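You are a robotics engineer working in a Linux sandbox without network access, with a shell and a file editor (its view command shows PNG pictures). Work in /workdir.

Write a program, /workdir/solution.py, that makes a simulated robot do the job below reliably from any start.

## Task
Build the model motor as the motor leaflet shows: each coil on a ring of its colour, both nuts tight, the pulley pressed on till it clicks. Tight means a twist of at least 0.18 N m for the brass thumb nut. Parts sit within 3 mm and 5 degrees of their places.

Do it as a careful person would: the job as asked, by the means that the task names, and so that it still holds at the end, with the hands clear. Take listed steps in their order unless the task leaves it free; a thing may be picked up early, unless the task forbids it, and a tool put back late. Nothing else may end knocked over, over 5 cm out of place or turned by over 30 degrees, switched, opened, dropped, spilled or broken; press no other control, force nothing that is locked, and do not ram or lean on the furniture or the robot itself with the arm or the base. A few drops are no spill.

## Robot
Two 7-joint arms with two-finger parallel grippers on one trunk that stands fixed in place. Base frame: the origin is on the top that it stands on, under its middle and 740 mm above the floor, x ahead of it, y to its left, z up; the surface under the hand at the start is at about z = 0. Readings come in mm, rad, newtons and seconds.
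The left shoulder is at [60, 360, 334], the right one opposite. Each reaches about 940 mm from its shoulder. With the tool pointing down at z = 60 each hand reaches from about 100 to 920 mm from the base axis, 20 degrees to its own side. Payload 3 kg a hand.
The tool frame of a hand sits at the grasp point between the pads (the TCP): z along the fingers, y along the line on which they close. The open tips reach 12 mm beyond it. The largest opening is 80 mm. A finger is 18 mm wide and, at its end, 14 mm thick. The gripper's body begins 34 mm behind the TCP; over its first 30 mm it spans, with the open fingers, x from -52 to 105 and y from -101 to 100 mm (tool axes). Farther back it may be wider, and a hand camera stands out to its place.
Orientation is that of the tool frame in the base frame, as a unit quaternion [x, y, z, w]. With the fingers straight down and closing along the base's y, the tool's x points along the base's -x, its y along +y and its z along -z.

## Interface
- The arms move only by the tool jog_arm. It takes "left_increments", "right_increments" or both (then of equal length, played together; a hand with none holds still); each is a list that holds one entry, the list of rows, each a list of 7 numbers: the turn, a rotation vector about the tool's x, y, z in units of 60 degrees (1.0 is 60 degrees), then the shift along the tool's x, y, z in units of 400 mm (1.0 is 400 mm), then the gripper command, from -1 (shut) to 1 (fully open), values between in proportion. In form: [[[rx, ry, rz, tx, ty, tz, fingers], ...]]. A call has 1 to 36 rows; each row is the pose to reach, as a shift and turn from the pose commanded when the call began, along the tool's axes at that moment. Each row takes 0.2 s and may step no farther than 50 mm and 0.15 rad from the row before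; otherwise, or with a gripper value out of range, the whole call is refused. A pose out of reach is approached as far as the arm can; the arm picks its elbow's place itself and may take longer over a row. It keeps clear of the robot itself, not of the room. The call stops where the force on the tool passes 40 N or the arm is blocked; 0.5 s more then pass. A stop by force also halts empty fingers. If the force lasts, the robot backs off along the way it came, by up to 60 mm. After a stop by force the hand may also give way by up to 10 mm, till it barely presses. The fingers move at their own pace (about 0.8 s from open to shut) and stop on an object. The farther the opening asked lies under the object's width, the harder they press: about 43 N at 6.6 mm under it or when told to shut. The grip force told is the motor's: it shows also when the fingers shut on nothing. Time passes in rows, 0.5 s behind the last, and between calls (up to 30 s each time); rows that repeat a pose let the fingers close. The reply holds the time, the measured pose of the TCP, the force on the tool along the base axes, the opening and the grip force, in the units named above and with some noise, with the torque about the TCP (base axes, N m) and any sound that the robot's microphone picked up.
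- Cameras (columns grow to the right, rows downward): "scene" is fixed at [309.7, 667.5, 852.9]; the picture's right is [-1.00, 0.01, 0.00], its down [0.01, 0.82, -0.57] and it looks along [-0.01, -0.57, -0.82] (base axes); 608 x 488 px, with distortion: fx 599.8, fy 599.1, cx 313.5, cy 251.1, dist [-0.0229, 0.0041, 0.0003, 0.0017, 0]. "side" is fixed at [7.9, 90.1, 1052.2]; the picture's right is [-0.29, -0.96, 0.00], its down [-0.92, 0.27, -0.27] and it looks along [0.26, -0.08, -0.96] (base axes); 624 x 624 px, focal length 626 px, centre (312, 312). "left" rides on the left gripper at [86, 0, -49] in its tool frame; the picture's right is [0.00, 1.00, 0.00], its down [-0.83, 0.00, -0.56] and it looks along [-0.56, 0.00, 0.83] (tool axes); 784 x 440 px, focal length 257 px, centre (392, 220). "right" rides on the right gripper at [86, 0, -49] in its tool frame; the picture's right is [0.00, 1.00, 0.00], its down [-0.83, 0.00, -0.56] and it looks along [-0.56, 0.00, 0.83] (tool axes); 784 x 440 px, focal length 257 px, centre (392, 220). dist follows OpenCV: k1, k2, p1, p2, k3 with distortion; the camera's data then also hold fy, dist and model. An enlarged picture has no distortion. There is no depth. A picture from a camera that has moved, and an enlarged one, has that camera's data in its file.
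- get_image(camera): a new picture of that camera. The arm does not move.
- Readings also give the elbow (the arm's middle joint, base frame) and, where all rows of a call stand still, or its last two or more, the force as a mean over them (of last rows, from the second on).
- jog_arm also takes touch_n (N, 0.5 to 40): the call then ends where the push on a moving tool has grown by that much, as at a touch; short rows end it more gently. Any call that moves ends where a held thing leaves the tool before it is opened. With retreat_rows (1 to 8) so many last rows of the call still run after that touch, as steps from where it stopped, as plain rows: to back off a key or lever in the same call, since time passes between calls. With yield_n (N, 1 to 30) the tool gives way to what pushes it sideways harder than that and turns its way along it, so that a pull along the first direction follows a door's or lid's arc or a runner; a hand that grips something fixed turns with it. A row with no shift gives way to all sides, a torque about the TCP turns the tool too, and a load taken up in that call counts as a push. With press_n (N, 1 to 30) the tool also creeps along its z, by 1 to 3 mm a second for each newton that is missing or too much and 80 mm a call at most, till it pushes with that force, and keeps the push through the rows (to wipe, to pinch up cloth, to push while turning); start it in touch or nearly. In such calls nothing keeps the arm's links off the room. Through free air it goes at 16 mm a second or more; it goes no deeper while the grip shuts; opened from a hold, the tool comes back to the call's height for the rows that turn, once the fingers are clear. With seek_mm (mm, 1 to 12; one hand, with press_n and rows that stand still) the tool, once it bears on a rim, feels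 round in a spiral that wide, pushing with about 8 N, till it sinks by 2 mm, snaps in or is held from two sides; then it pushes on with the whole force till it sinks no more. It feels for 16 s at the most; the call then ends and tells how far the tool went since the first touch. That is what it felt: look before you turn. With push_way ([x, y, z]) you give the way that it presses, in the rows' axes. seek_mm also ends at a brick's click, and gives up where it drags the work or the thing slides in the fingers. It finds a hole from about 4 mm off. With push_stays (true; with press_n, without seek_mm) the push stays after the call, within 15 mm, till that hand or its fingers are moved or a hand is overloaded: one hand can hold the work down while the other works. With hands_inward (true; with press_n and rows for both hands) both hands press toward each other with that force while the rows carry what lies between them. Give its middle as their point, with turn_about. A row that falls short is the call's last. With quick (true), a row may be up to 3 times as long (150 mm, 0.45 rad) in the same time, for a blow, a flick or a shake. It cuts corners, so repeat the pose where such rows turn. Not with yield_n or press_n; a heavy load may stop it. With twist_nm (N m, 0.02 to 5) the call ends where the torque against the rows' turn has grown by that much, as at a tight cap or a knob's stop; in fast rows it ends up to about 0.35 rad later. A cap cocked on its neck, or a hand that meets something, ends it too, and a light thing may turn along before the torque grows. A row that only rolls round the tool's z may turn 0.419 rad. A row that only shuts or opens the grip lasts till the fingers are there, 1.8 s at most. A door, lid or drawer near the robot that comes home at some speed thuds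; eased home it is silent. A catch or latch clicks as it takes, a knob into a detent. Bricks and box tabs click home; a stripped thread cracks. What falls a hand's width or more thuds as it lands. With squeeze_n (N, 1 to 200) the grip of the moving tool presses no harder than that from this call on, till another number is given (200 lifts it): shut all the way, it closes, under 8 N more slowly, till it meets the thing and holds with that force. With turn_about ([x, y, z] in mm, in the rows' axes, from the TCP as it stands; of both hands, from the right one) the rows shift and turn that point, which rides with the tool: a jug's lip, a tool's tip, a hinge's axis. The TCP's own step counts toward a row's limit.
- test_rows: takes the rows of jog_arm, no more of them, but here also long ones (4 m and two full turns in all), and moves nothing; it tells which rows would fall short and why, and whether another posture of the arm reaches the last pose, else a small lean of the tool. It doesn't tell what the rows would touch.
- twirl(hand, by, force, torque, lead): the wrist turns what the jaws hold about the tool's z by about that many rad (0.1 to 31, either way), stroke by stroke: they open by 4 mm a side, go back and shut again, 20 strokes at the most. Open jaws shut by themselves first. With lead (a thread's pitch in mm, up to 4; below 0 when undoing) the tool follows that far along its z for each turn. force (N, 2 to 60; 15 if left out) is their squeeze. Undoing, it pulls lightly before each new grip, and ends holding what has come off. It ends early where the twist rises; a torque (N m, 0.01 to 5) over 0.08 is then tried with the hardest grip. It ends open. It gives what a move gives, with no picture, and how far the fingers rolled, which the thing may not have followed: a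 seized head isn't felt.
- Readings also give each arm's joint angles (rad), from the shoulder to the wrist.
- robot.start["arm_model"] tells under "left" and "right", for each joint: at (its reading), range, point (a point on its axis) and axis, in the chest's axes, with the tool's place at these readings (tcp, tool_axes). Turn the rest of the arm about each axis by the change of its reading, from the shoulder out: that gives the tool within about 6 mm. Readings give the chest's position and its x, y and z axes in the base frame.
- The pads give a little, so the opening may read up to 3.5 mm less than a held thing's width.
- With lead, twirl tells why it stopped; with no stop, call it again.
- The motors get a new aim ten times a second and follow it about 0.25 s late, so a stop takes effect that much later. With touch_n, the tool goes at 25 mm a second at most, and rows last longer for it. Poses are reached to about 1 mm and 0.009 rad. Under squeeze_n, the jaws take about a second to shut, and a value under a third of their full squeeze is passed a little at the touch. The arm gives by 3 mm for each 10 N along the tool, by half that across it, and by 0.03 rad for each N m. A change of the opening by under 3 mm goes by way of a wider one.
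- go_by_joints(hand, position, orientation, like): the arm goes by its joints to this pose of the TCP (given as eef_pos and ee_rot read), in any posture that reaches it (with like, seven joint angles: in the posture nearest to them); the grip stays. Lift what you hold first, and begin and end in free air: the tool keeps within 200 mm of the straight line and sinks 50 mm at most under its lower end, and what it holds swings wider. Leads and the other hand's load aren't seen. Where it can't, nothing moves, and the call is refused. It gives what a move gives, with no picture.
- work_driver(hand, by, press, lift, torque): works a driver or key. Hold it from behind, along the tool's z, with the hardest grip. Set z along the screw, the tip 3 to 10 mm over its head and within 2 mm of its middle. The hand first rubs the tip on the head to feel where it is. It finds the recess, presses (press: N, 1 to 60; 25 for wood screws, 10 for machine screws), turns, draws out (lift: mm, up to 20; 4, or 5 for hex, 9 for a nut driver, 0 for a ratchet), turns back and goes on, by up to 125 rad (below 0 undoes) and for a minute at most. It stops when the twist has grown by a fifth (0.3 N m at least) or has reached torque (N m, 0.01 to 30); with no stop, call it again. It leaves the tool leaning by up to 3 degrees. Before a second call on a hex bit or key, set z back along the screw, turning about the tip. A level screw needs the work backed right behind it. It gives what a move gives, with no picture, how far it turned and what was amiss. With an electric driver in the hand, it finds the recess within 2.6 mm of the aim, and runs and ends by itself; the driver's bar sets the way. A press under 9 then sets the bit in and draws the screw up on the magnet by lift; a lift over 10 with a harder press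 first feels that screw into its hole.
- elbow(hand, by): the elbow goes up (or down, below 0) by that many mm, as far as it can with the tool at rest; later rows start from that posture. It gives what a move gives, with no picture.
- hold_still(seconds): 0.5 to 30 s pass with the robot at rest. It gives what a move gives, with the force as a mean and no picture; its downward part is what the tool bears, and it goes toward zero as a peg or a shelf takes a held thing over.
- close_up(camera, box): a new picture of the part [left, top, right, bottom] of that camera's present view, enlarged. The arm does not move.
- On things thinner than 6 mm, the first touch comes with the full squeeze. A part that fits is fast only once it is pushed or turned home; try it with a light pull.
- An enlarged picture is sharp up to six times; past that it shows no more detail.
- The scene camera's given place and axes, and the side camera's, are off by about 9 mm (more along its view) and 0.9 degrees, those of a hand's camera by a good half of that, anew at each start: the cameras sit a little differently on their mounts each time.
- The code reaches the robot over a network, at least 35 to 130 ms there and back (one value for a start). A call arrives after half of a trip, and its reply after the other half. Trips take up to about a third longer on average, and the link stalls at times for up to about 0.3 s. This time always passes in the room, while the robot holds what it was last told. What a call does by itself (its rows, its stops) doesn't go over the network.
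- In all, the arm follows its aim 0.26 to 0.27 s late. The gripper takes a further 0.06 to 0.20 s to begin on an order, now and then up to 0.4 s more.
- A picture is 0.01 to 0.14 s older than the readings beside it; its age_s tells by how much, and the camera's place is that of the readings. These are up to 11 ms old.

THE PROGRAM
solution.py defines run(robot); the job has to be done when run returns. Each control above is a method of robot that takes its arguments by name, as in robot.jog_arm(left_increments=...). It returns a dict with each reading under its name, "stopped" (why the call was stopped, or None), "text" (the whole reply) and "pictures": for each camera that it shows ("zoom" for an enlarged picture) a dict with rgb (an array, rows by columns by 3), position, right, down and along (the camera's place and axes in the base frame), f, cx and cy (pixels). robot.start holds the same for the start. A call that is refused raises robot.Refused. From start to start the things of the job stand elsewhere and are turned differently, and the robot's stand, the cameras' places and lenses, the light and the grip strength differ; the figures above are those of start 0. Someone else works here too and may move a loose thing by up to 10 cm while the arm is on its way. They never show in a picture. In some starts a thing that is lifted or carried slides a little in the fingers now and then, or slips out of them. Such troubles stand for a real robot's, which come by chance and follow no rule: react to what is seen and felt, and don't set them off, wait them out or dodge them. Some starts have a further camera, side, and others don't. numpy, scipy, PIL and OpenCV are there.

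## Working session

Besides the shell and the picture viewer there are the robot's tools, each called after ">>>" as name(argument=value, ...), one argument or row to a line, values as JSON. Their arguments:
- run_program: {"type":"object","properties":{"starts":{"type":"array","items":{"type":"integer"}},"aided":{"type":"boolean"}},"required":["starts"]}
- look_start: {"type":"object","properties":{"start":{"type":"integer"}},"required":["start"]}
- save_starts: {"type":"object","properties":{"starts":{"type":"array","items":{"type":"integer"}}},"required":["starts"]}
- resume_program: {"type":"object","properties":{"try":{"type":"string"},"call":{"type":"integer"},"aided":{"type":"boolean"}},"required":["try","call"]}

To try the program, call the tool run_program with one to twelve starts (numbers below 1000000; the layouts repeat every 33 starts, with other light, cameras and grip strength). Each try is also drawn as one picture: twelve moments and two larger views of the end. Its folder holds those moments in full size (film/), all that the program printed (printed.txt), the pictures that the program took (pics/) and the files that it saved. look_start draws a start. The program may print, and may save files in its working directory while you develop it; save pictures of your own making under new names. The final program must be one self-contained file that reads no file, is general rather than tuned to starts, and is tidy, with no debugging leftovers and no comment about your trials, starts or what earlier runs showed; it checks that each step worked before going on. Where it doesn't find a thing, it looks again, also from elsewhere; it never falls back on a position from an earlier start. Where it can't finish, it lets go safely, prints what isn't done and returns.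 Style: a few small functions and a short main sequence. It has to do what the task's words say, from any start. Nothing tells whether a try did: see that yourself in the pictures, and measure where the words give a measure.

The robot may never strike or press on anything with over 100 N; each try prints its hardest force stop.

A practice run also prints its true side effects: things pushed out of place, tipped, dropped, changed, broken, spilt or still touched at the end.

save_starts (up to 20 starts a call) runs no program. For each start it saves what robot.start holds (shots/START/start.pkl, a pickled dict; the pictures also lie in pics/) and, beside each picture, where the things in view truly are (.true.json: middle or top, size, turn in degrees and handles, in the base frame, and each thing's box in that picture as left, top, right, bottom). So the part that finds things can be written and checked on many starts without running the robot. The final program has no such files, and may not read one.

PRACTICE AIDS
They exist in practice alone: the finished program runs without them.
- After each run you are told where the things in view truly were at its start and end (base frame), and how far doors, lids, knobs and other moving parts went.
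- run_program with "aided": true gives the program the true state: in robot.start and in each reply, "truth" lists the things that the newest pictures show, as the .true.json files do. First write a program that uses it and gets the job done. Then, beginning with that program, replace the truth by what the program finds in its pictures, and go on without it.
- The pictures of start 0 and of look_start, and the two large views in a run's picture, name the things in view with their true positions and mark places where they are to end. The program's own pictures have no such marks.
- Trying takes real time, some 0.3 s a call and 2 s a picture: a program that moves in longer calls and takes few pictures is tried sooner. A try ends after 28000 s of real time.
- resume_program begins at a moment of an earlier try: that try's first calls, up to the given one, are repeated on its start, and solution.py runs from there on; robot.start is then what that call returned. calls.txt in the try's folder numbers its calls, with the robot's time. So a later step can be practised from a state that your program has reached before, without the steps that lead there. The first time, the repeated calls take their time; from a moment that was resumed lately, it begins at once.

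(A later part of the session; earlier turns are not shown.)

```bash
cd /workdir && cat src/e_see.py src/f_map.py src/g_find.py
```

```text
# ---------------------------------------------------------------- seeing: outlines against edges

FAINT = 0.05  # the contrast of an edge that counts half


class View:
    """A picture from a hand's camera."""

    def __init__(self, picture, hand):
        self.hand, self.rgb, self.f = hand, np.ascontiguousarray(picture["rgb"], np.uint8), picture["f"]
        self.centre = np.array([picture["cx"], picture["cy"]]) - 0.5
        self.place = np.array(picture["position"], float)
        self.given = Rotation.from_matrix(np.transpose([picture[k] for k in ("right", "down", "along")])).as_matrix()
        self.tool, self.fingers = (hand.pos, hand.rot), [corners[:6] for corners in hand_boxes(hand.width)]
        self.fields = {}

    @property
    def eye(self):
        return self.place + self.given @ self.hand.mount[:3]

    @property
    def axes(self):
        return self.given @ spin(self.hand.mount[3:])

    @cached_property
    def hsv(self):
        return cv2.cvtColor((self.rgb / self.hand.white).astype(np.float32) / 255, cv2.COLOR_RGB2HSV)

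    def project(self, points):
        local = (points - self.eye) @ self.axes
        return self.centre + self.f * local[..., :2] / np.maximum(local[..., 2:], 1)

    def rays(self, pixels):
        flat = (pixels - self.centre) / self.f
        return np.concatenate([flat, np.ones_like(flat[..., :1])], -1) @ self.axes.T

    def inside(self, pixels):
        return ((pixels > 3) & (pixels < np.array(self.rgb.shape[1::-1]) - 4)).all(-1)

    def shows(self, points):
        """Which points are in the picture and not behind the fingers."""
        pos, rot = self.tool
        return self.inside(self.project(points)) & ~behind_boxes((points - pos) @ rot, (self.eye - pos) @ rot,
                                                                 *self.fingers)

    def clear(self):
        """The picture's pixels that the fingers leave free."""
        mask = np.ones(self.rgb.shape[:2], np.uint8)
        for low, high in zip(*self.fingers):
            corners = np.array(list(product(*zip(low - 3, high + 3)))) @ self.tool[1].T + self.tool[0]
            cv2.fillConvexPoly(mask, cv2.convexHull(self.project(corners).astype(np.int32)), 0)
        return mask

    def pixel(self, point):
        """The size of a pixel at a point."""
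        return max((point - self.eye) @ self.axes[:, 2], 1) / self.f

    def shrink(self, point, size):
        """The factor by which to shrink the picture for pixels of about that size at a point."""
        return 2 ** (max(0, round(2 * np.log2(size / self.pixel(point)))) / 2)

    def edges(self, shrink):
        """Each pixel's contrast, and the contrast times the cosine and the sine of twice its direction."""
        if shrink not in self.fields:
            image = cv2.resize(self.rgb, None, fx=1 / shrink, fy=1 / shrink, interpolation=cv2.INTER_AREA)
            image = cv2.GaussianBlur(image.astype(np.float32), (0, 0), 0.6)
            logs = np.log(image + 25)
            logs -= 0.7 * logs.mean(2, keepdims=True)  # colour counts more than shade
            x, y = (cv2.Scharr(logs, -1, *way) / 10 for way in ((1, 0), (0, 1)))
            xx, yy, xy = (x * x).sum(2), (y * y).sum(2), (x * y).sum(2)
            strength = np.sqrt(xx + yy) + 1e-6
            self.fields[shrink] = np.dstack([strength, (xx - yy) / strength, 2 * xy / strength])
        return self.fields[shrink]

    def across(self, pixels, normals, shrink):
        """The contrast at pixels, and how much of it runs along the normals (from -1 to 1)."""
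        field = sample(self.edges(shrink), (pixels + 0.5) / shrink - 0.5)
        x, y = normals[..., 0], normals[..., 1]
        return field[..., 0], (field[..., 1] * (x * x - y * y) + field[..., 2] * 2 * x * y) / (field[..., 0] + 1e-9)


def white_of(views):
    """A camera's colour cast, from the bright, pale surfaces that it saw."""
    pixels = np.vstack([view.rgb[::8, ::8].reshape(-1, 3) for view in views]) + 1.0
    pixels = pixels[pixels.max(1) < 250]
    pale = pixels[pixels.min(1) > np.percentile(pixels.min(1), 65)]
    return np.median(pale / pale.mean(1, keepdims=True), 0)


def sample(image, pixels):
    return cv2.remap(image, pixels.astype(np.float32), None, cv2.INTER_LINEAR)


def behind_boxes(points, eye, low, high):
    a, b = ((bound - points[:, None]) / (eye - points + 1e-9)[:, None] for bound in (low, high))
    return (np.maximum(np.minimum(a, b).max(2), 0) < np.minimum(np.maximum(a, b).min(2), 1)).any(1)


def behind(points, eye, thing):
    """Which points a thing hides from an eye."""
    points, eye = (points - thing.pos) @ thing.rot, (eye - thing.pos) @ thing.rot
    hidden = np.zeros(len(points), bool)
    if thing.shape.rods:
        rods, way = np.array(thing.shape.rods, float), (eye - points + 1e-9)[:, None]
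        off, flat = points[:, None, :2] - rods[:, :2], (way[..., :2] ** 2).sum(2)
        middle = -(off * way[..., :2]).sum(2) / flat
        half = np.sqrt(np.maximum(middle ** 2 - ((off ** 2).sum(2) - (rods[:, 2] - 0.1) ** 2) / flat, 0))
        a, b = ((z - points[:, 2:]) / way[..., 2] for z in (rods[:, 3] + 0.1, rods[:, 4] - 0.1))
        enter, leave = np.maximum(middle - half, np.minimum(a, b)), np.minimum(middle + half, np.maximum(a, b))
        hidden |= (np.maximum(enter, 0) < np.minimum(leave, 1)).any(1)
    for x, y, bottom, top in thing.shape.blocks:
        hidden |= behind_boxes(points, eye, np.array([[-x, -y, bottom]]) + 0.1, np.array([[x, y, top]]) - 0.1)
    return hidden


def outline(thing, view, screens=()):
    """The edges that a thing should show in a view: their points, their normals in the picture, their lengths there."""
    eye, parts = (view.eye - thing.pos) @ thing.rot, [thing.shape.rims]
    for x, y, radius, bottom, top in thing.shape.rods:
        bearing, reach = np.arctan2(eye[1] - y, eye[0] - x), gap(eye, np.array([x, y, 0]))
        for side in (-1, 1) if reach > radius and top - bottom > 4 else ():
            t = bearing + side * np.arccos(radius / reach)
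            foot = x + radius * np.cos(t), y + radius * np.sin(t)
            parts.append(line((*foot, bottom), (*foot, top)))
    edges = np.vstack(parts)
    points, stretches = thing.at(edges[:, :3]), edges[:, 3:] @ thing.rot.T
    seen, raised = view.shows(points), points + 1.5 * unit(view.eye - points)
    for screen in (thing, *screens):
        seen &= ~behind(raised, view.eye, screen)
    along = view.project(points[seen] + stretches[seen] / 2) - view.project(points[seen] - stretches[seen] / 2)
    return points[seen], unit(along)[:, ::-1] * [1, -1], np.linalg.norm(along, axis=1)


def agreement(thing, view, shifts, size, screens=()):
    """For each shift of a thing, how well a view's edges follow its outline; and the outline's length in mm."""
    points, normals, lengths = outline(thing, view, screens)
    if len(points) < 8:
        return np.zeros(len(shifts)), 0.0
    contrast, along = view.across(view.project(points + shifts[:, None]), normals, view.shrink(thing.middle, size))
    return (along * contrast / (contrast + FAINT)) @ lengths / lengths.sum(), lengths.sum() * view.pixel(thing.middle)


def misfits(thing, view, size, screens=()):
    """For the outline's points: how far off the nearest edge is (pixels), its weight, and the pull per mm of a shift."""
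    points, normals, lengths = outline(thing, view, screens)
    if len(points) < 8:
        return np.zeros((0, 3)), np.zeros(0), np.zeros(0), np.zeros((0, 3))
    shrink, pixels, steps = view.shrink(thing.middle, size), view.project(points), np.arange(-3, 3.1, 0.5)
    contrast, along = view.across(pixels[:, None] + steps[:, None] * shrink * normals[:, None], normals[:, None], shrink)
    profile = gaussian_filter1d(contrast * np.maximum(along, 0), 1.0, axis=1, mode="nearest")
    before, here, after = profile[:, :-2], profile[:, 1:-1], profile[:, 2:]
    merit = (here > before) * (here >= after) * here / (here + FAINT) * np.exp(-steps[1:-1] ** 2 / 8)
    best = np.arange(len(points)), merit.argmax(1)
    offsets = steps[1:-1][best[1]] + 0.25 * (before - after)[best] / ((before - 2 * here + after)[best] - 1e-9)
    slope = np.c_[normals, -((pixels - view.centre) / view.f * normals).sum(1)] @ view.axes.T
    pull = slope * view.f / shrink / ((points - view.eye) @ view.axes[:, 2:])
    return points, np.clip(offsets, -3, 3), merit[best] * np.minimum(lengths / shrink / 3, 1), pull


def robust_step(jacobian, offsets, weights, give, gone):
    """The change that best removes offsets, where each unknown may give so much and has gone so far already."""
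    change, stiffness = np.zeros(len(give)), 1 / (np.asarray(give, float) + 1e-6) ** 2
    for spread in (1.5, 0.8, 0.5, 0.4):
        weighted = jacobian.T * weights / (1 + ((offsets - jacobian @ change) / spread) ** 2)
        change = np.linalg.solve(weighted @ jacobian + np.diag(stiffness), weighted @ offsets - stiffness * gone)
    return change


def fit(thing, views, give, sizes, axes=np.eye(3), screens=()):
    """A thing moved onto the views' edges; give is how far it may shift along and turn about the axes (mm, rad)."""
    thing, gone = replace(thing), np.zeros(6)
    for size in sizes:
        points, offsets, weights, pull = map(np.concatenate, zip(*[misfits(thing, v, size, screens) for v in views]))
        middle = thing.middle
        jacobian = np.c_[pull @ axes, np.cross(points - middle, pull) @ axes]
        change = robust_step(jacobian, offsets, weights, give, gone)
        gone, twist = gone + change, spin(axes @ change[3:])
        thing.pos, thing.rot = middle + axes @ change[:3] + twist @ (thing.pos - middle), twist @ thing.rot
    scores, lengths = np.transpose([np.hstack(agreement(thing, v, np.zeros((1, 3)), sizes[-1], screens)) for v in views])
    thing.score = scores @ lengths / (lengths.sum() + 10)
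    return thing


# ---------------------------------------------------------------- seeing: the heights of the surroundings

CELL, CORNER, CELLS = 8.0, np.array([-160.0, -1000.0]), (115, 250)
FLOOR = -740.0


def texture(view):
    """A picture's fine pattern at even contrast, blank where the fingers are."""
    image = cv2.GaussianBlur(np.log(view.rgb.mean(2, dtype=np.float32) + 30), (0, 0), 0.6)
    fine = image - cv2.GaussianBlur(image, (0, 0), 2.5)
    return fine / np.sqrt(cv2.GaussianBlur(fine ** 2, (0, 0), 2.5) + 0.015 ** 2) * view.clear()


def level_map(view, z):
    """The matrix that takes (x, y, 1) on a level plane to a view's pixels."""
    lens = np.array([[view.f, 0, view.centre[0]], [0, view.f, view.centre[1]], [0, 0, 1]])
    return lens @ view.axes.T @ np.c_[np.eye(3)[:, :2], z * UP - view.eye]


def matched_points(view, others, patterns):
    """The points (in the camera's axes) at which a view's pattern is found again in others from the same height."""
    levels = view.eye[2] - 1 / np.linspace(1 / (view.eye[2] + 20), 1 / (view.eye[2] - 300), 110)
    best, found = np.zeros((2, *patterns[view][::2, ::2].shape), np.float32)
    for z in (FLOOR, *levels):
        back, likeness = np.linalg.inv(level_map(view, z)), []
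        for other in others:
            warped = cv2.warpPerspective(patterns[other], level_map(other, z) @ back, view.rgb.shape[1::-1],
                                         flags=cv2.INTER_LINEAR | cv2.WARP_INVERSE_MAP)
            likeness.append(cv2.GaussianBlur(cv2.pyrDown(patterns[view] * warped), (0, 0), 1.0))
        score = (np.sum(likeness, 0) - np.min(likeness, 0)) / (len(others) - 1)
        found[score > best], best = z, np.maximum(best, score)
    contrast = view.edges(1)[..., 0]
    on_edge = (contrast > 0.6 * cv2.dilate(contrast, np.ones((9, 9), np.uint8)))[::2, ::2]
    rows, columns = np.nonzero((best > 0.36) & on_edge & (found > FLOOR))
    rays = view.rays(2.0 * np.c_[columns, rows])
    return rays * ((found[rows, columns] - view.eye[2]) / rays[:, 2])[:, None] @ view.axes


def relief(views):
    """For each of a row of views, the points in space that it shares with its neighbours."""
    patterns = {view: texture(view) for view in views}
    return {view: matched_points(view, sorted(views, key=lambda v: abs(v.eye[1] - view.eye[1]))[1:5], patterns)
            for view in views}


def agreed_points(reliefs):
    """The raised points that at least three views found, in the base frame."""
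    clouds = [view.eye + points @ view.axes.T for view, points in reliefs.items()]
    clouds = [cloud[cloud[:, 2] > 12] for cloud in clouds]
    points = np.vstack(clouds)
    votes = sum(np.isfinite(KDTree(cloud).query(points, distance_upper_bound=5)[0]) for cloud in clouds)
    return points[votes >= 3]


def obstacles(points, things):
    """A cloud for all that stands about, from seen points; what these show of known things is left out."""
    for thing in things:
        points = points[KDTree(thing.skin).query(points)[0] > 14]
    cells = ((points[:, :2] - CORNER) // CELL).astype(int)
    inside = ((cells >= 0) & (cells < CELLS)).all(1)
    tops, counts = np.zeros((2, *CELLS), np.float32)
    np.maximum.at(tops, tuple(cells[inside].T), points[inside, 2])
    np.add.at(counts, tuple(cells[inside].T), 1)
    tops[cv2.blur(counts, (3, 3)) < 1] = 0
    tops = cv2.morphologyEx(tops, cv2.MORPH_CLOSE, np.ones((5, 5), np.uint8))
    _, islands, sizes, _ = cv2.connectedComponentsWithStats((tops > 0).astype(np.uint8))
    tops[sizes[islands, cv2.CC_STAT_AREA] < 40] = 0
    sides = cv2.erode(tops, np.ones((3, 3), np.uint8))
    return np.array([(*(CORNER + CELL * (np.array(cell) + 0.5)), z) for cell in zip(*np.nonzero(tops))
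                     for z in np.arange(tops[cell], min(sides[cell] + 8, tops[cell] - 1), -14)]).reshape(-1, 3)


# ---------------------------------------------------------------- seeing: finding things

# From which hue to which, and the least saturation.
TINTS = {"red": (-14, 11, 0.35), "orange": (12, 24, 0.5), "bronze": (20, 34, 0.58), "wood": (26, 38, 0.38),
         "yellow": (33, 60, 0.38), "green": (120, 147, 0.38), "blue": (214, 240, 0.3), "copper": (8, 30, 0.4)}
SURE = 0.48  # the score from which a thing counts as seen


def tinted(hsv, tint):
    low, high, least = TINTS[tint]
    return ((hsv[..., 0] - low) % 360 < high - low) & (hsv[..., 1] > least) & (hsv[..., 2] > 0.06)


def colours(view, points):
    columns, rows = view.project(points[view.shows(points)]).round().astype(int).T
    return view.hsv[rows, columns]


def likely(kind, view, places):
    """Those places that are in view and have the tints of a kind about them."""
    lift = min(0.8 * kind.shape.height, 45 if kind is ROTOR else SLAB_TOP) * UP
    places = places[view.inside(view.project(places + lift))]
    for tint in kind.tints:
        if len(places):
            side = int(2 * kind.reach / view.pixel(places.mean(0) + lift)) + 1
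            near = cv2.blur(tinted(view.hsv, tint).astype(np.float32), (side, side))
            places = places[map_coordinates(near, view.project(places + lift).T[::-1], order=0) > kind.share]
    return places


def resting(kind, tilts):
    """The ways in which a kind can lie on a level surface at some tilts, with its middle over the origin."""
    poses = []
    for tilt in tilts:
        step = 6 if kind.shape.blocks else 15 if tilt % 180 else 360
        for yaw in range(0, 180 if kind.reversible else 360, step):
            thing = Thing(kind, np.zeros(3), turn("z", yaw) @ turn("y", tilt))
            poses.append(thing.moved(-np.r_[thing.middle[:2], thing.skin[:, 2].min()]))
    return poses


def apart(things, least):
    """The best things, without those that lie near a better one."""
    kept = []
    for thing in sorted(things, key=lambda thing: -thing.score):
        if all(gap(thing.middle, other.middle) > least for other in kept):
            kept.append(thing)
    return kept


def guesses(poses, view, places, size, screens):
    """The poses and places at which a thing's outline follows a view's edges best."""
    side = max(view.eye[2] / 7, 25)
    patches = np.unique(places // [side, side, 5], axis=0, return_inverse=True)[1].ravel()
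    for patch in np.unique(patches):
        own = places[patches == patch]
        scores = np.array([agreement(pose.moved(own.mean(0)), view, own - own.mean(0), size, screens)[0]
                           for pose in poses])
        while scores.max() > 0.22:
            pose, place = np.unravel_index(scores.argmax(), scores.shape)
            yield replace(poses[pose].moved(own[place]), score=scores.max())
            scores[:, gap(own, own[place]) < 20] = 0


def overlap(thing, view):
    """How well a thing covers the patch of its tint (0 to 1), and the shift that would centre it on the patch."""
    points = grid(thing.middle, thing.kind.reach + 9, max(1.2, thing.kind.reach / 20))
    points = points[view.shows(points) & (gap(points, thing.middle) < thing.kind.reach + 9)]
    covered, hsv = behind(points + 50 * unit(points - view.eye), view.eye, thing), colours(view, points)
    patch = tinted(hsv, thing.kind.tints[0])
    if patch.sum() < 20 or not covered.any():
        return 0.0, np.zeros(3)
    patch |= tinted(hsv, "copper") & (thing.shape is BOBBIN)
    return (covered & patch).sum() / (covered | patch).sum(), points[patch].mean(0) - points[covered].mean(0)


def scales(thing, views, size):
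    """Pixel sizes to fit at, from size down to the finest that the views give."""
    finest = max(0.3, min(view.pixel(thing.middle) for view in views))
    return [*np.geomspace(max(size, finest), finest, 4), finest]


def settled(thing, views, size, screens=()):
    """A resting thing, fitted to views from a guess that is good to about size."""
    loose = thing.kind is ROTOR
    thing = fit(thing, views, [8, 8, 0.1 + 3 * loose, 0.1 * loose, 0.1 * loose, 0.2], scales(thing, views, size),
                screens=screens)
    if thing.kind.small or thing.kind is STAND:
        thing.score = (thing.score + np.mean([overlap(thing, view)[0] for view in views])) / 2
    return thing


def examined(guess, views, screens):
    """The small thing at the place of an upright guess, in the resting pose that suits the views best."""
    poses = [pose.moved(guess.pos) for pose in resting(guess.kind, guess.kind.tilts)]
    level = [pose for pose in poses if abs(pose.axis[2]) > 0.9]
    poses = [pose.moved(overlap(pose, views[0])[1]) for pose in poses if pose not in level]
    poses.sort(key=lambda pose: -overlap(pose, views[0])[0])
    return max((settled(pose, views, 1.4, screens) for pose in level + poses[:3]), key=lambda thing: thing.score)


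def search(kind, views, places, count=1, screens=()):
    """The things of a kind that views show at some places, the best first; places lie on a grid of 2 mm."""
    size, found = 2.0 if kind.small or kind is SPACER else 4.0, []
    places = places[((places[:, :2] - places[:1, :2]) % size < 1).all(1)]
    for tilt in kind.tilts[:1 if kind.small else None]:
        poses, rough = resting(kind, [tilt]), []
        for view in views:
            own = places[abs(places[:, 1] - view.eye[1]) < (110 if len(views) > 4 else np.inf)]
            rough += guesses(poses, view, likely(kind, view, own), size, screens)
        for thing in apart(rough, 10)[:4 + 2 * count if kind.tints else 30]:
            best = sorted((v for v in views if v.shows(thing.middle[None])[0]), key=lambda v: gap(v.eye, thing.pos))
            best = [view for view in best if view.hand is best[0].hand][:3]
            if best:
                found.append(examined(thing, best, screens) if kind.small else settled(thing, best, size, screens))
        found = apart([thing for thing in found if thing.score > SURE], 15)
        if sum(thing.score > SURE + 0.15 for thing in found) >= count:
            break
    return found


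def calibrate(plate, views, size):
    """Fits the mount of one hand's camera, and the plate's place, to its views of the plate."""
    hand, gone = views[0].hand, np.r_[np.zeros(6), views[0].hand.mount]
    for size in np.geomspace(size, 0.35, 9):
        rows = []
        for view in views:
            points, offsets, weights, pull = misfits(plate, view, size)
            rows.append(np.c_[pull, np.cross(points - plate.pos, pull), -pull @ view.axes,
                              -np.cross(points - view.eye, pull) @ view.axes, offsets, weights])
        rows = np.vstack(rows)
        change = robust_step(rows[:, :12], rows[:, 12], rows[:, 13], [50, 50, 0, 0, 0, 0.2] + [4] * 3 + [0.008] * 3, gone)
        gone = gone + change
        plate, hand.mount = replace(plate, pos=plate.pos + change[:3], rot=spin(change[3:6]) @ plate.rot), gone[6:]
    return fit(plate, views, np.zeros(6), [0.35])
```

```bash
cd /workdir && cat src/h_bench.py src/j_main.py
```

```text
# ---------------------------------------------------------------- the bench

EYE, SIGHT = np.array([86.0, 0.0, -49.0]), np.array([-0.56, 0.0, 0.83])  # a hand's camera in the tool frame


class Bench:
    """The hands, and what is known of the things about them."""

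    def __init__(self, robot):
        self.hands = [Hand(robot, side) for side in ("left", "right")]
        self.surroundings = robot_cloud(self.hands)
        self.motor = self.stand = None  # the motor is the base plate with all that sits on it
        self.wanted = list(PARTS)  # the kinds of the parts that are not yet on the motor
        self.loose = []
        self.failed = []  # plans that came to nothing

    def things(self):
        return [thing for thing in (self.motor, self.stand, *self.loose) if thing]

    def cloud(self, without=None):
        return np.vstack([self.surroundings] + [thing.skin for thing in self.things() if thing is not without])

    def add(self, kind, seat):
        """Notes that a part is on the motor."""
        self.wanted.remove(kind)
        self.motor = replace(self.motor, kind=replace(PLATE, shape=self.motor.shape + kind.shape.at(seat)))

    def park(self, hand):
        """Takes a hand high up to its own side; False if it does not get there."""
        side = np.sign(hand.chain.shoulder[1])
        pos = np.array([150.0, 750.0 * side, 380.0])
        if gap(hand.pos, pos) < 20:
            return True
        plans = reachable([Plan(hand, pos, pointing(yaw * side), pos) for yaw in (75, 0, 150)], self.surroundings)
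        for rise in (0, 100):
            if rise:
                hand.jog(hand.aim[0] + rise * UP, touch_n=10)
            if any(travel(plan, self.cloud()) for plan in plans):
                return True
        return False

    def arrive(self, plans):
        """Takes a hand over the first plan that proves possible, the other hand out of its way; None if none does."""
        tried, failures = list(self.failed), Counter()
        for plan in plans:
            hand, group = plan.hand, (plan.hand, round(plan.rot[2, 0], 1))
            if failures[group] < 5 and not any(plan.resembles(other) for other in tried):
                tried.append(plan)
                failures[group] += 1
                if not self.park(self.hands[hand is self.hands[0]]):
                    raise Trouble("the other arm does not get out of the way")
                if not hand.held and abs(hand.width - plan.opening) > 1.5:
                    hand.fingers(plan.opening)
                if travel(plan, self.cloud()) and hand.can_jog(plan.pos, plan.rot):
                    return plan
        return None

    def levels(self, centre, reach):
        """The places about a centre at which a loose part could rest: on the table, on the stand and on the motor."""
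        flat = grid(centre * [1, 1, 0], reach, 2)
        on_stand = self.stand.covers(flat) if self.stand else np.zeros(len(flat), bool)
        over_motor = flat[self.motor.covers(flat) & (gap(flat, self.motor.pos) > 20)]
        rods, on_motor = np.array(self.motor.shape.rods), []
        margins = cdist(over_motor[:, :2], self.motor.at(rods[:, :3] * [1, 1, 0])[:, :2]) - rods[:, 2]
        for z in {*rods[rods[:, 2] > 40, 4], *(block[3] for block in self.motor.shape.blocks)}:
            rising = (rods[:, 3] < z + 10) & (rods[:, 4] > z)
            on_motor.append(over_motor[(margins[:, rising] > 11).all(1)] + z * UP)
        return flat[~on_stand & ~self.motor.covers(flat)], flat[on_stand] + SLAB_TOP * UP, np.vstack(on_motor)


def look(hand, point=None, span=None):
    """A view from a hand's camera: all of it, or enlarged so that it is about span wide at a point."""
    if point is None:
        return View(hand.robot.get_image(camera=hand.side)["pictures"][hand.side], hand)
    lens = hand.robot.start["pictures"][hand.side]
    size = np.array(lens["rgb"].shape[1::-1])
    x, y, depth = np.array([[0, 1, 0], np.cross(SIGHT, [0, 1, 0]), SIGHT]) @ (hand.rot.T @ (point - hand.pos) - EYE)
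    half = size * np.clip(span * lens["f"] / depth / size[0], 1 / 6, 1) / 2
    middle = np.clip(size / 2 + lens["f"] * np.array([x, y]) / depth, half, size - half)
    reply = hand.robot.close_up(camera=hand.side, box=np.r_[middle - half, middle + half].round().astype(int).tolist())
    return View(reply["pictures"]["zoom"], hand)


def sweep(bench, hand, middle=0.0, reach=900.0, shift=0.0):
    """Views from high over a hand's half of the table, each a wide one and one twice as large."""
    side = np.sign(hand.chain.shoulder[1])
    rot, pairs = pointing(-90 * side, 34), []
    eyes = [np.array([x + shift, side * (20 + 100 * k + shift), 480])
            for k, x in enumerate((300, 380, 260, 340, 410, 280, 360, 290, 370))]
    for eye in eyes[::1 if abs(hand.pos[1]) < 400 else -1]:
        pos = eye - rot @ EYE
        if abs(eye[1] - middle) < reach and bench.arrive(reachable([Plan(hand, pos, rot, pos)], bench.surroundings)):
            pairs.append((look(hand), look(hand, eye * [1, 1, 0], 730)))
    return [wide for wide, _ in pairs], [large for _, large in pairs]


def near_views(bench, hand):
    """Views of the base plate from close by, with the hand turned another way for each."""
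    target, cloud, views = bench.motor.at(30 * UP), bench.cloud(), []
    for wish in (0, 34, 0, 34):
        plans = []
        for yaw, tilt, distance in product(range(0, 360, 20), (0, 34), (200, 280)):
            rot = pointing(yaw, tilt)
            pos = target - rot @ (EYE + distance * SIGHT)
            if all(angle(rot[:, 1], view.tool[1][:, 1]) > 55 for view in views):
                plans.append(Plan(hand, pos, rot, pos, 4 * (tilt != wish) + distance / 10))
        if bench.arrive(reachable(with_room(plans, cloud, 20), cloud)):
            views.append(look(hand, target, 380))
    return views


def take_stock(bench, wide, large):
    """Finds the stand and the loose parts in the views of a sweep; each is first looked for where its kind is kept."""
    area, found = (np.array([330.0, bench.motor.pos[1], 0.0]), (400, 540)), []
    bench.stand = next(iter(search(STAND, wide, np.vstack(bench.levels(*area)[:2]) * [1, 1, 0])), None)
    table, stand, motor = bench.levels(*area)
    clear = table[KDTree(bench.surroundings[:, :2]).query(table[:, :2], distance_upper_bound=20)[0] > 20]
    orders = {SPACER: (stand, motor, clear), ROTOR: (np.vstack([table, stand * [1, 1, 0]]), stand, motor)}
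    for kind, count in Counter(bench.wanted).items():
        own = []
        for places in orders.get(kind, (table, stand, motor)):
            if sum(thing.score > SURE + 0.06 for thing in own) < count:
                own = apart(own + search(kind, large, places, count, [bench.motor]), 15)
        found += own[:count + 2]
    bench.loose = []
    for thing in apart(found, 12):
        if [other.kind for other in bench.loose].count(thing.kind) < bench.wanted.count(thing.kind):
            bench.loose.append(thing)


def survey(bench):
    """Looks over the table: finds the base plate, fits the cameras to it, finds the parts and maps all else."""
    for hand in bench.hands:
        hand.jog(np.array([min(hand.pos[0], 520), hand.pos[1], 400.0]))
    wide, large = {}, {}
    for shift in (0, 50):
        for hand in bench.hands:
            wide[hand], large[hand] = sweep(bench, hand, shift=shift)
            hand.white = white_of(wide[hand])
        plates = search(PLATE, sum(wide.values(), []), grid(np.array([380.0, 0.0, 0.0]), (300, 760), 2))
        if plates:
            break
    else:
        raise Trouble("the base plate is not to be seen")
    far = {}
    for hand in bench.hands:
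        far[hand] = [view for views in (wide, large)
                     for view in sorted(views[hand], key=lambda view: gap(view.eye, plates[0].pos))[:4]]
    for hand in sorted(bench.hands, key=lambda hand: -gap(hand.chain.shoulder, plates[0].pos)):
        bench.motor = calibrate(plates[0], far[hand], 10)
    reliefs = {view: points for views in wide.values() for view, points in relief(views).items()}
    bench.surroundings = np.vstack([robot_cloud(bench.hands), obstacles(agreed_points(reliefs), [bench.motor])])
    for hand in bench.hands[::-1]:
        near = near_views(bench, hand)
        plate = calibrate(bench.motor, far[hand] + near, 6)
        bench.motor = plate if len(near) > 2 else bench.motor
    take_stock(bench, sum(wide.values(), []), sum(large.values(), []))
    bench.surroundings = np.vstack([robot_cloud(bench.hands), obstacles(agreed_points(reliefs), bench.things())])
    return [ring_tint(sum(large.values(), []), bench.motor.at(core + SLAB_TOP * UP)) for core in CORES]


def ring_tint(views, centre):
    """The colour of the ring round a core."""
    hsv = np.vstack([colours(view, centre + ring(15.7, 40)) for view in views if gap(view.eye, centre) < 200])
    return max(COILS, key=lambda tint: tinted(hsv, tint).sum())


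def look_round(bench, shift):
    """Finds the motor, the stand and the loose parts anew, from above."""
    wide, large = [], []
    for hand in bench.hands:
        own = sweep(bench, hand, bench.motor.pos[1], 480, shift)
        wide, large = wide + own[0], large + own[1]
    bench.motor = refound(bench.motor, sorted(wide, key=lambda view: gap(view.eye, bench.motor.pos))[:3])
    take_stock(bench, wide, large)


def refound(motor, views, screens=()):
    """The motor as some views show it: about where it was, or else pushed aside."""
    found = settled(motor, views, 1.5, screens)
    if found.score < SURE:
        for yaw in range(-36, 37, 6):
            pose = replace(motor, rot=turn("z", yaw) @ motor.rot)
            for guess in apart(guesses([pose], views[0], grid(motor.pos, 120, 4), 4.0, screens), 10)[:2]:
                found = max(found, settled(guess, views, 4.0, screens), key=lambda thing: thing.score)
    dump("motor", views, guess=motor, found=[found], screens=list(screens))
    if found.score < 0.7 * SURE:
        raise Trouble("the base plate is not to be seen")
    return found

# ---------------------------------------------------------------- the job

def leaflet(rings):
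    """The steps of the leaflet in their order, given the colours of the rings."""
    coils = [Step(COILS[tint], core + 20 * UP, 46) for tint in ("red", "yellow", "blue")
             for core, own in zip(CORES, rings) if own == tint]
    return [Step(BUSH, 12 * UP, 20), *coils, Step(ROTOR, 14 * UP, 30),
            *(Step(SPACER, stud + 20 * UP, 100) for stud in STUDS), Step(BRIDGE, 80 * UP, 118), Step(BUSH, 82 * UP, 118),
            *(Step(NUT, stud + 90 * UP, 100) for stud in STUDS), Step(PULLEY, 106 * UP, 118)]


def free_hands(bench):
    """Puts down what a hand holds, and lifts the hands out of the work."""
    for hand in bench.hands:
        if hand.held:
            try:
                set_down(bench, hand)
            except Trouble as trouble:
                print(f"putting a part down: {trouble}")
        if not hand.held and hand.pos[2] < 170:
            hand.fingers(hand.width + SPARE)
            hand.jog(hand.aim[0] * [1, 1, 0] + 170 * UP, step=20)


def carry_out(bench, step):
    """Does one step; after a mishap it looks round again and starts the step afresh."""
    for attempt in range(8):
        try:
            if attempt and lost:
                look_round(bench, 40 * (attempt % 3 - 1))
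            lost = False
            hand = fetch(bench, step)
            if not put_on(bench, hand, step):
                set_down(bench, hand)
            elif sits(bench, hand, step):
                return
            else:
                raise Trouble("it is not on its seat")
        except Trouble as trouble:
            print(f"{step.kind.name}: {trouble}")
            log("TROUBLE", trouble)
            lost = True
            free_hands(bench)
    raise Trouble(f"the {step.kind.name} could not be put on")


def run(robot):
    bench = Bench(robot)
    try:
        for step in leaflet(survey(bench)):
            log("=====", step.kind.name, robot.n)
            carry_out(bench, step)
            bench.add(step.kind, step.seat)
        print("The motor is built.")
    except Trouble as trouble:
        print(f"Stopped: {trouble}. Not on the motor: {', '.join(kind.name for kind in bench.wanted)}.")
    free_hands(bench)
    for hand in bench.hands:
        bench.park(hand)
```

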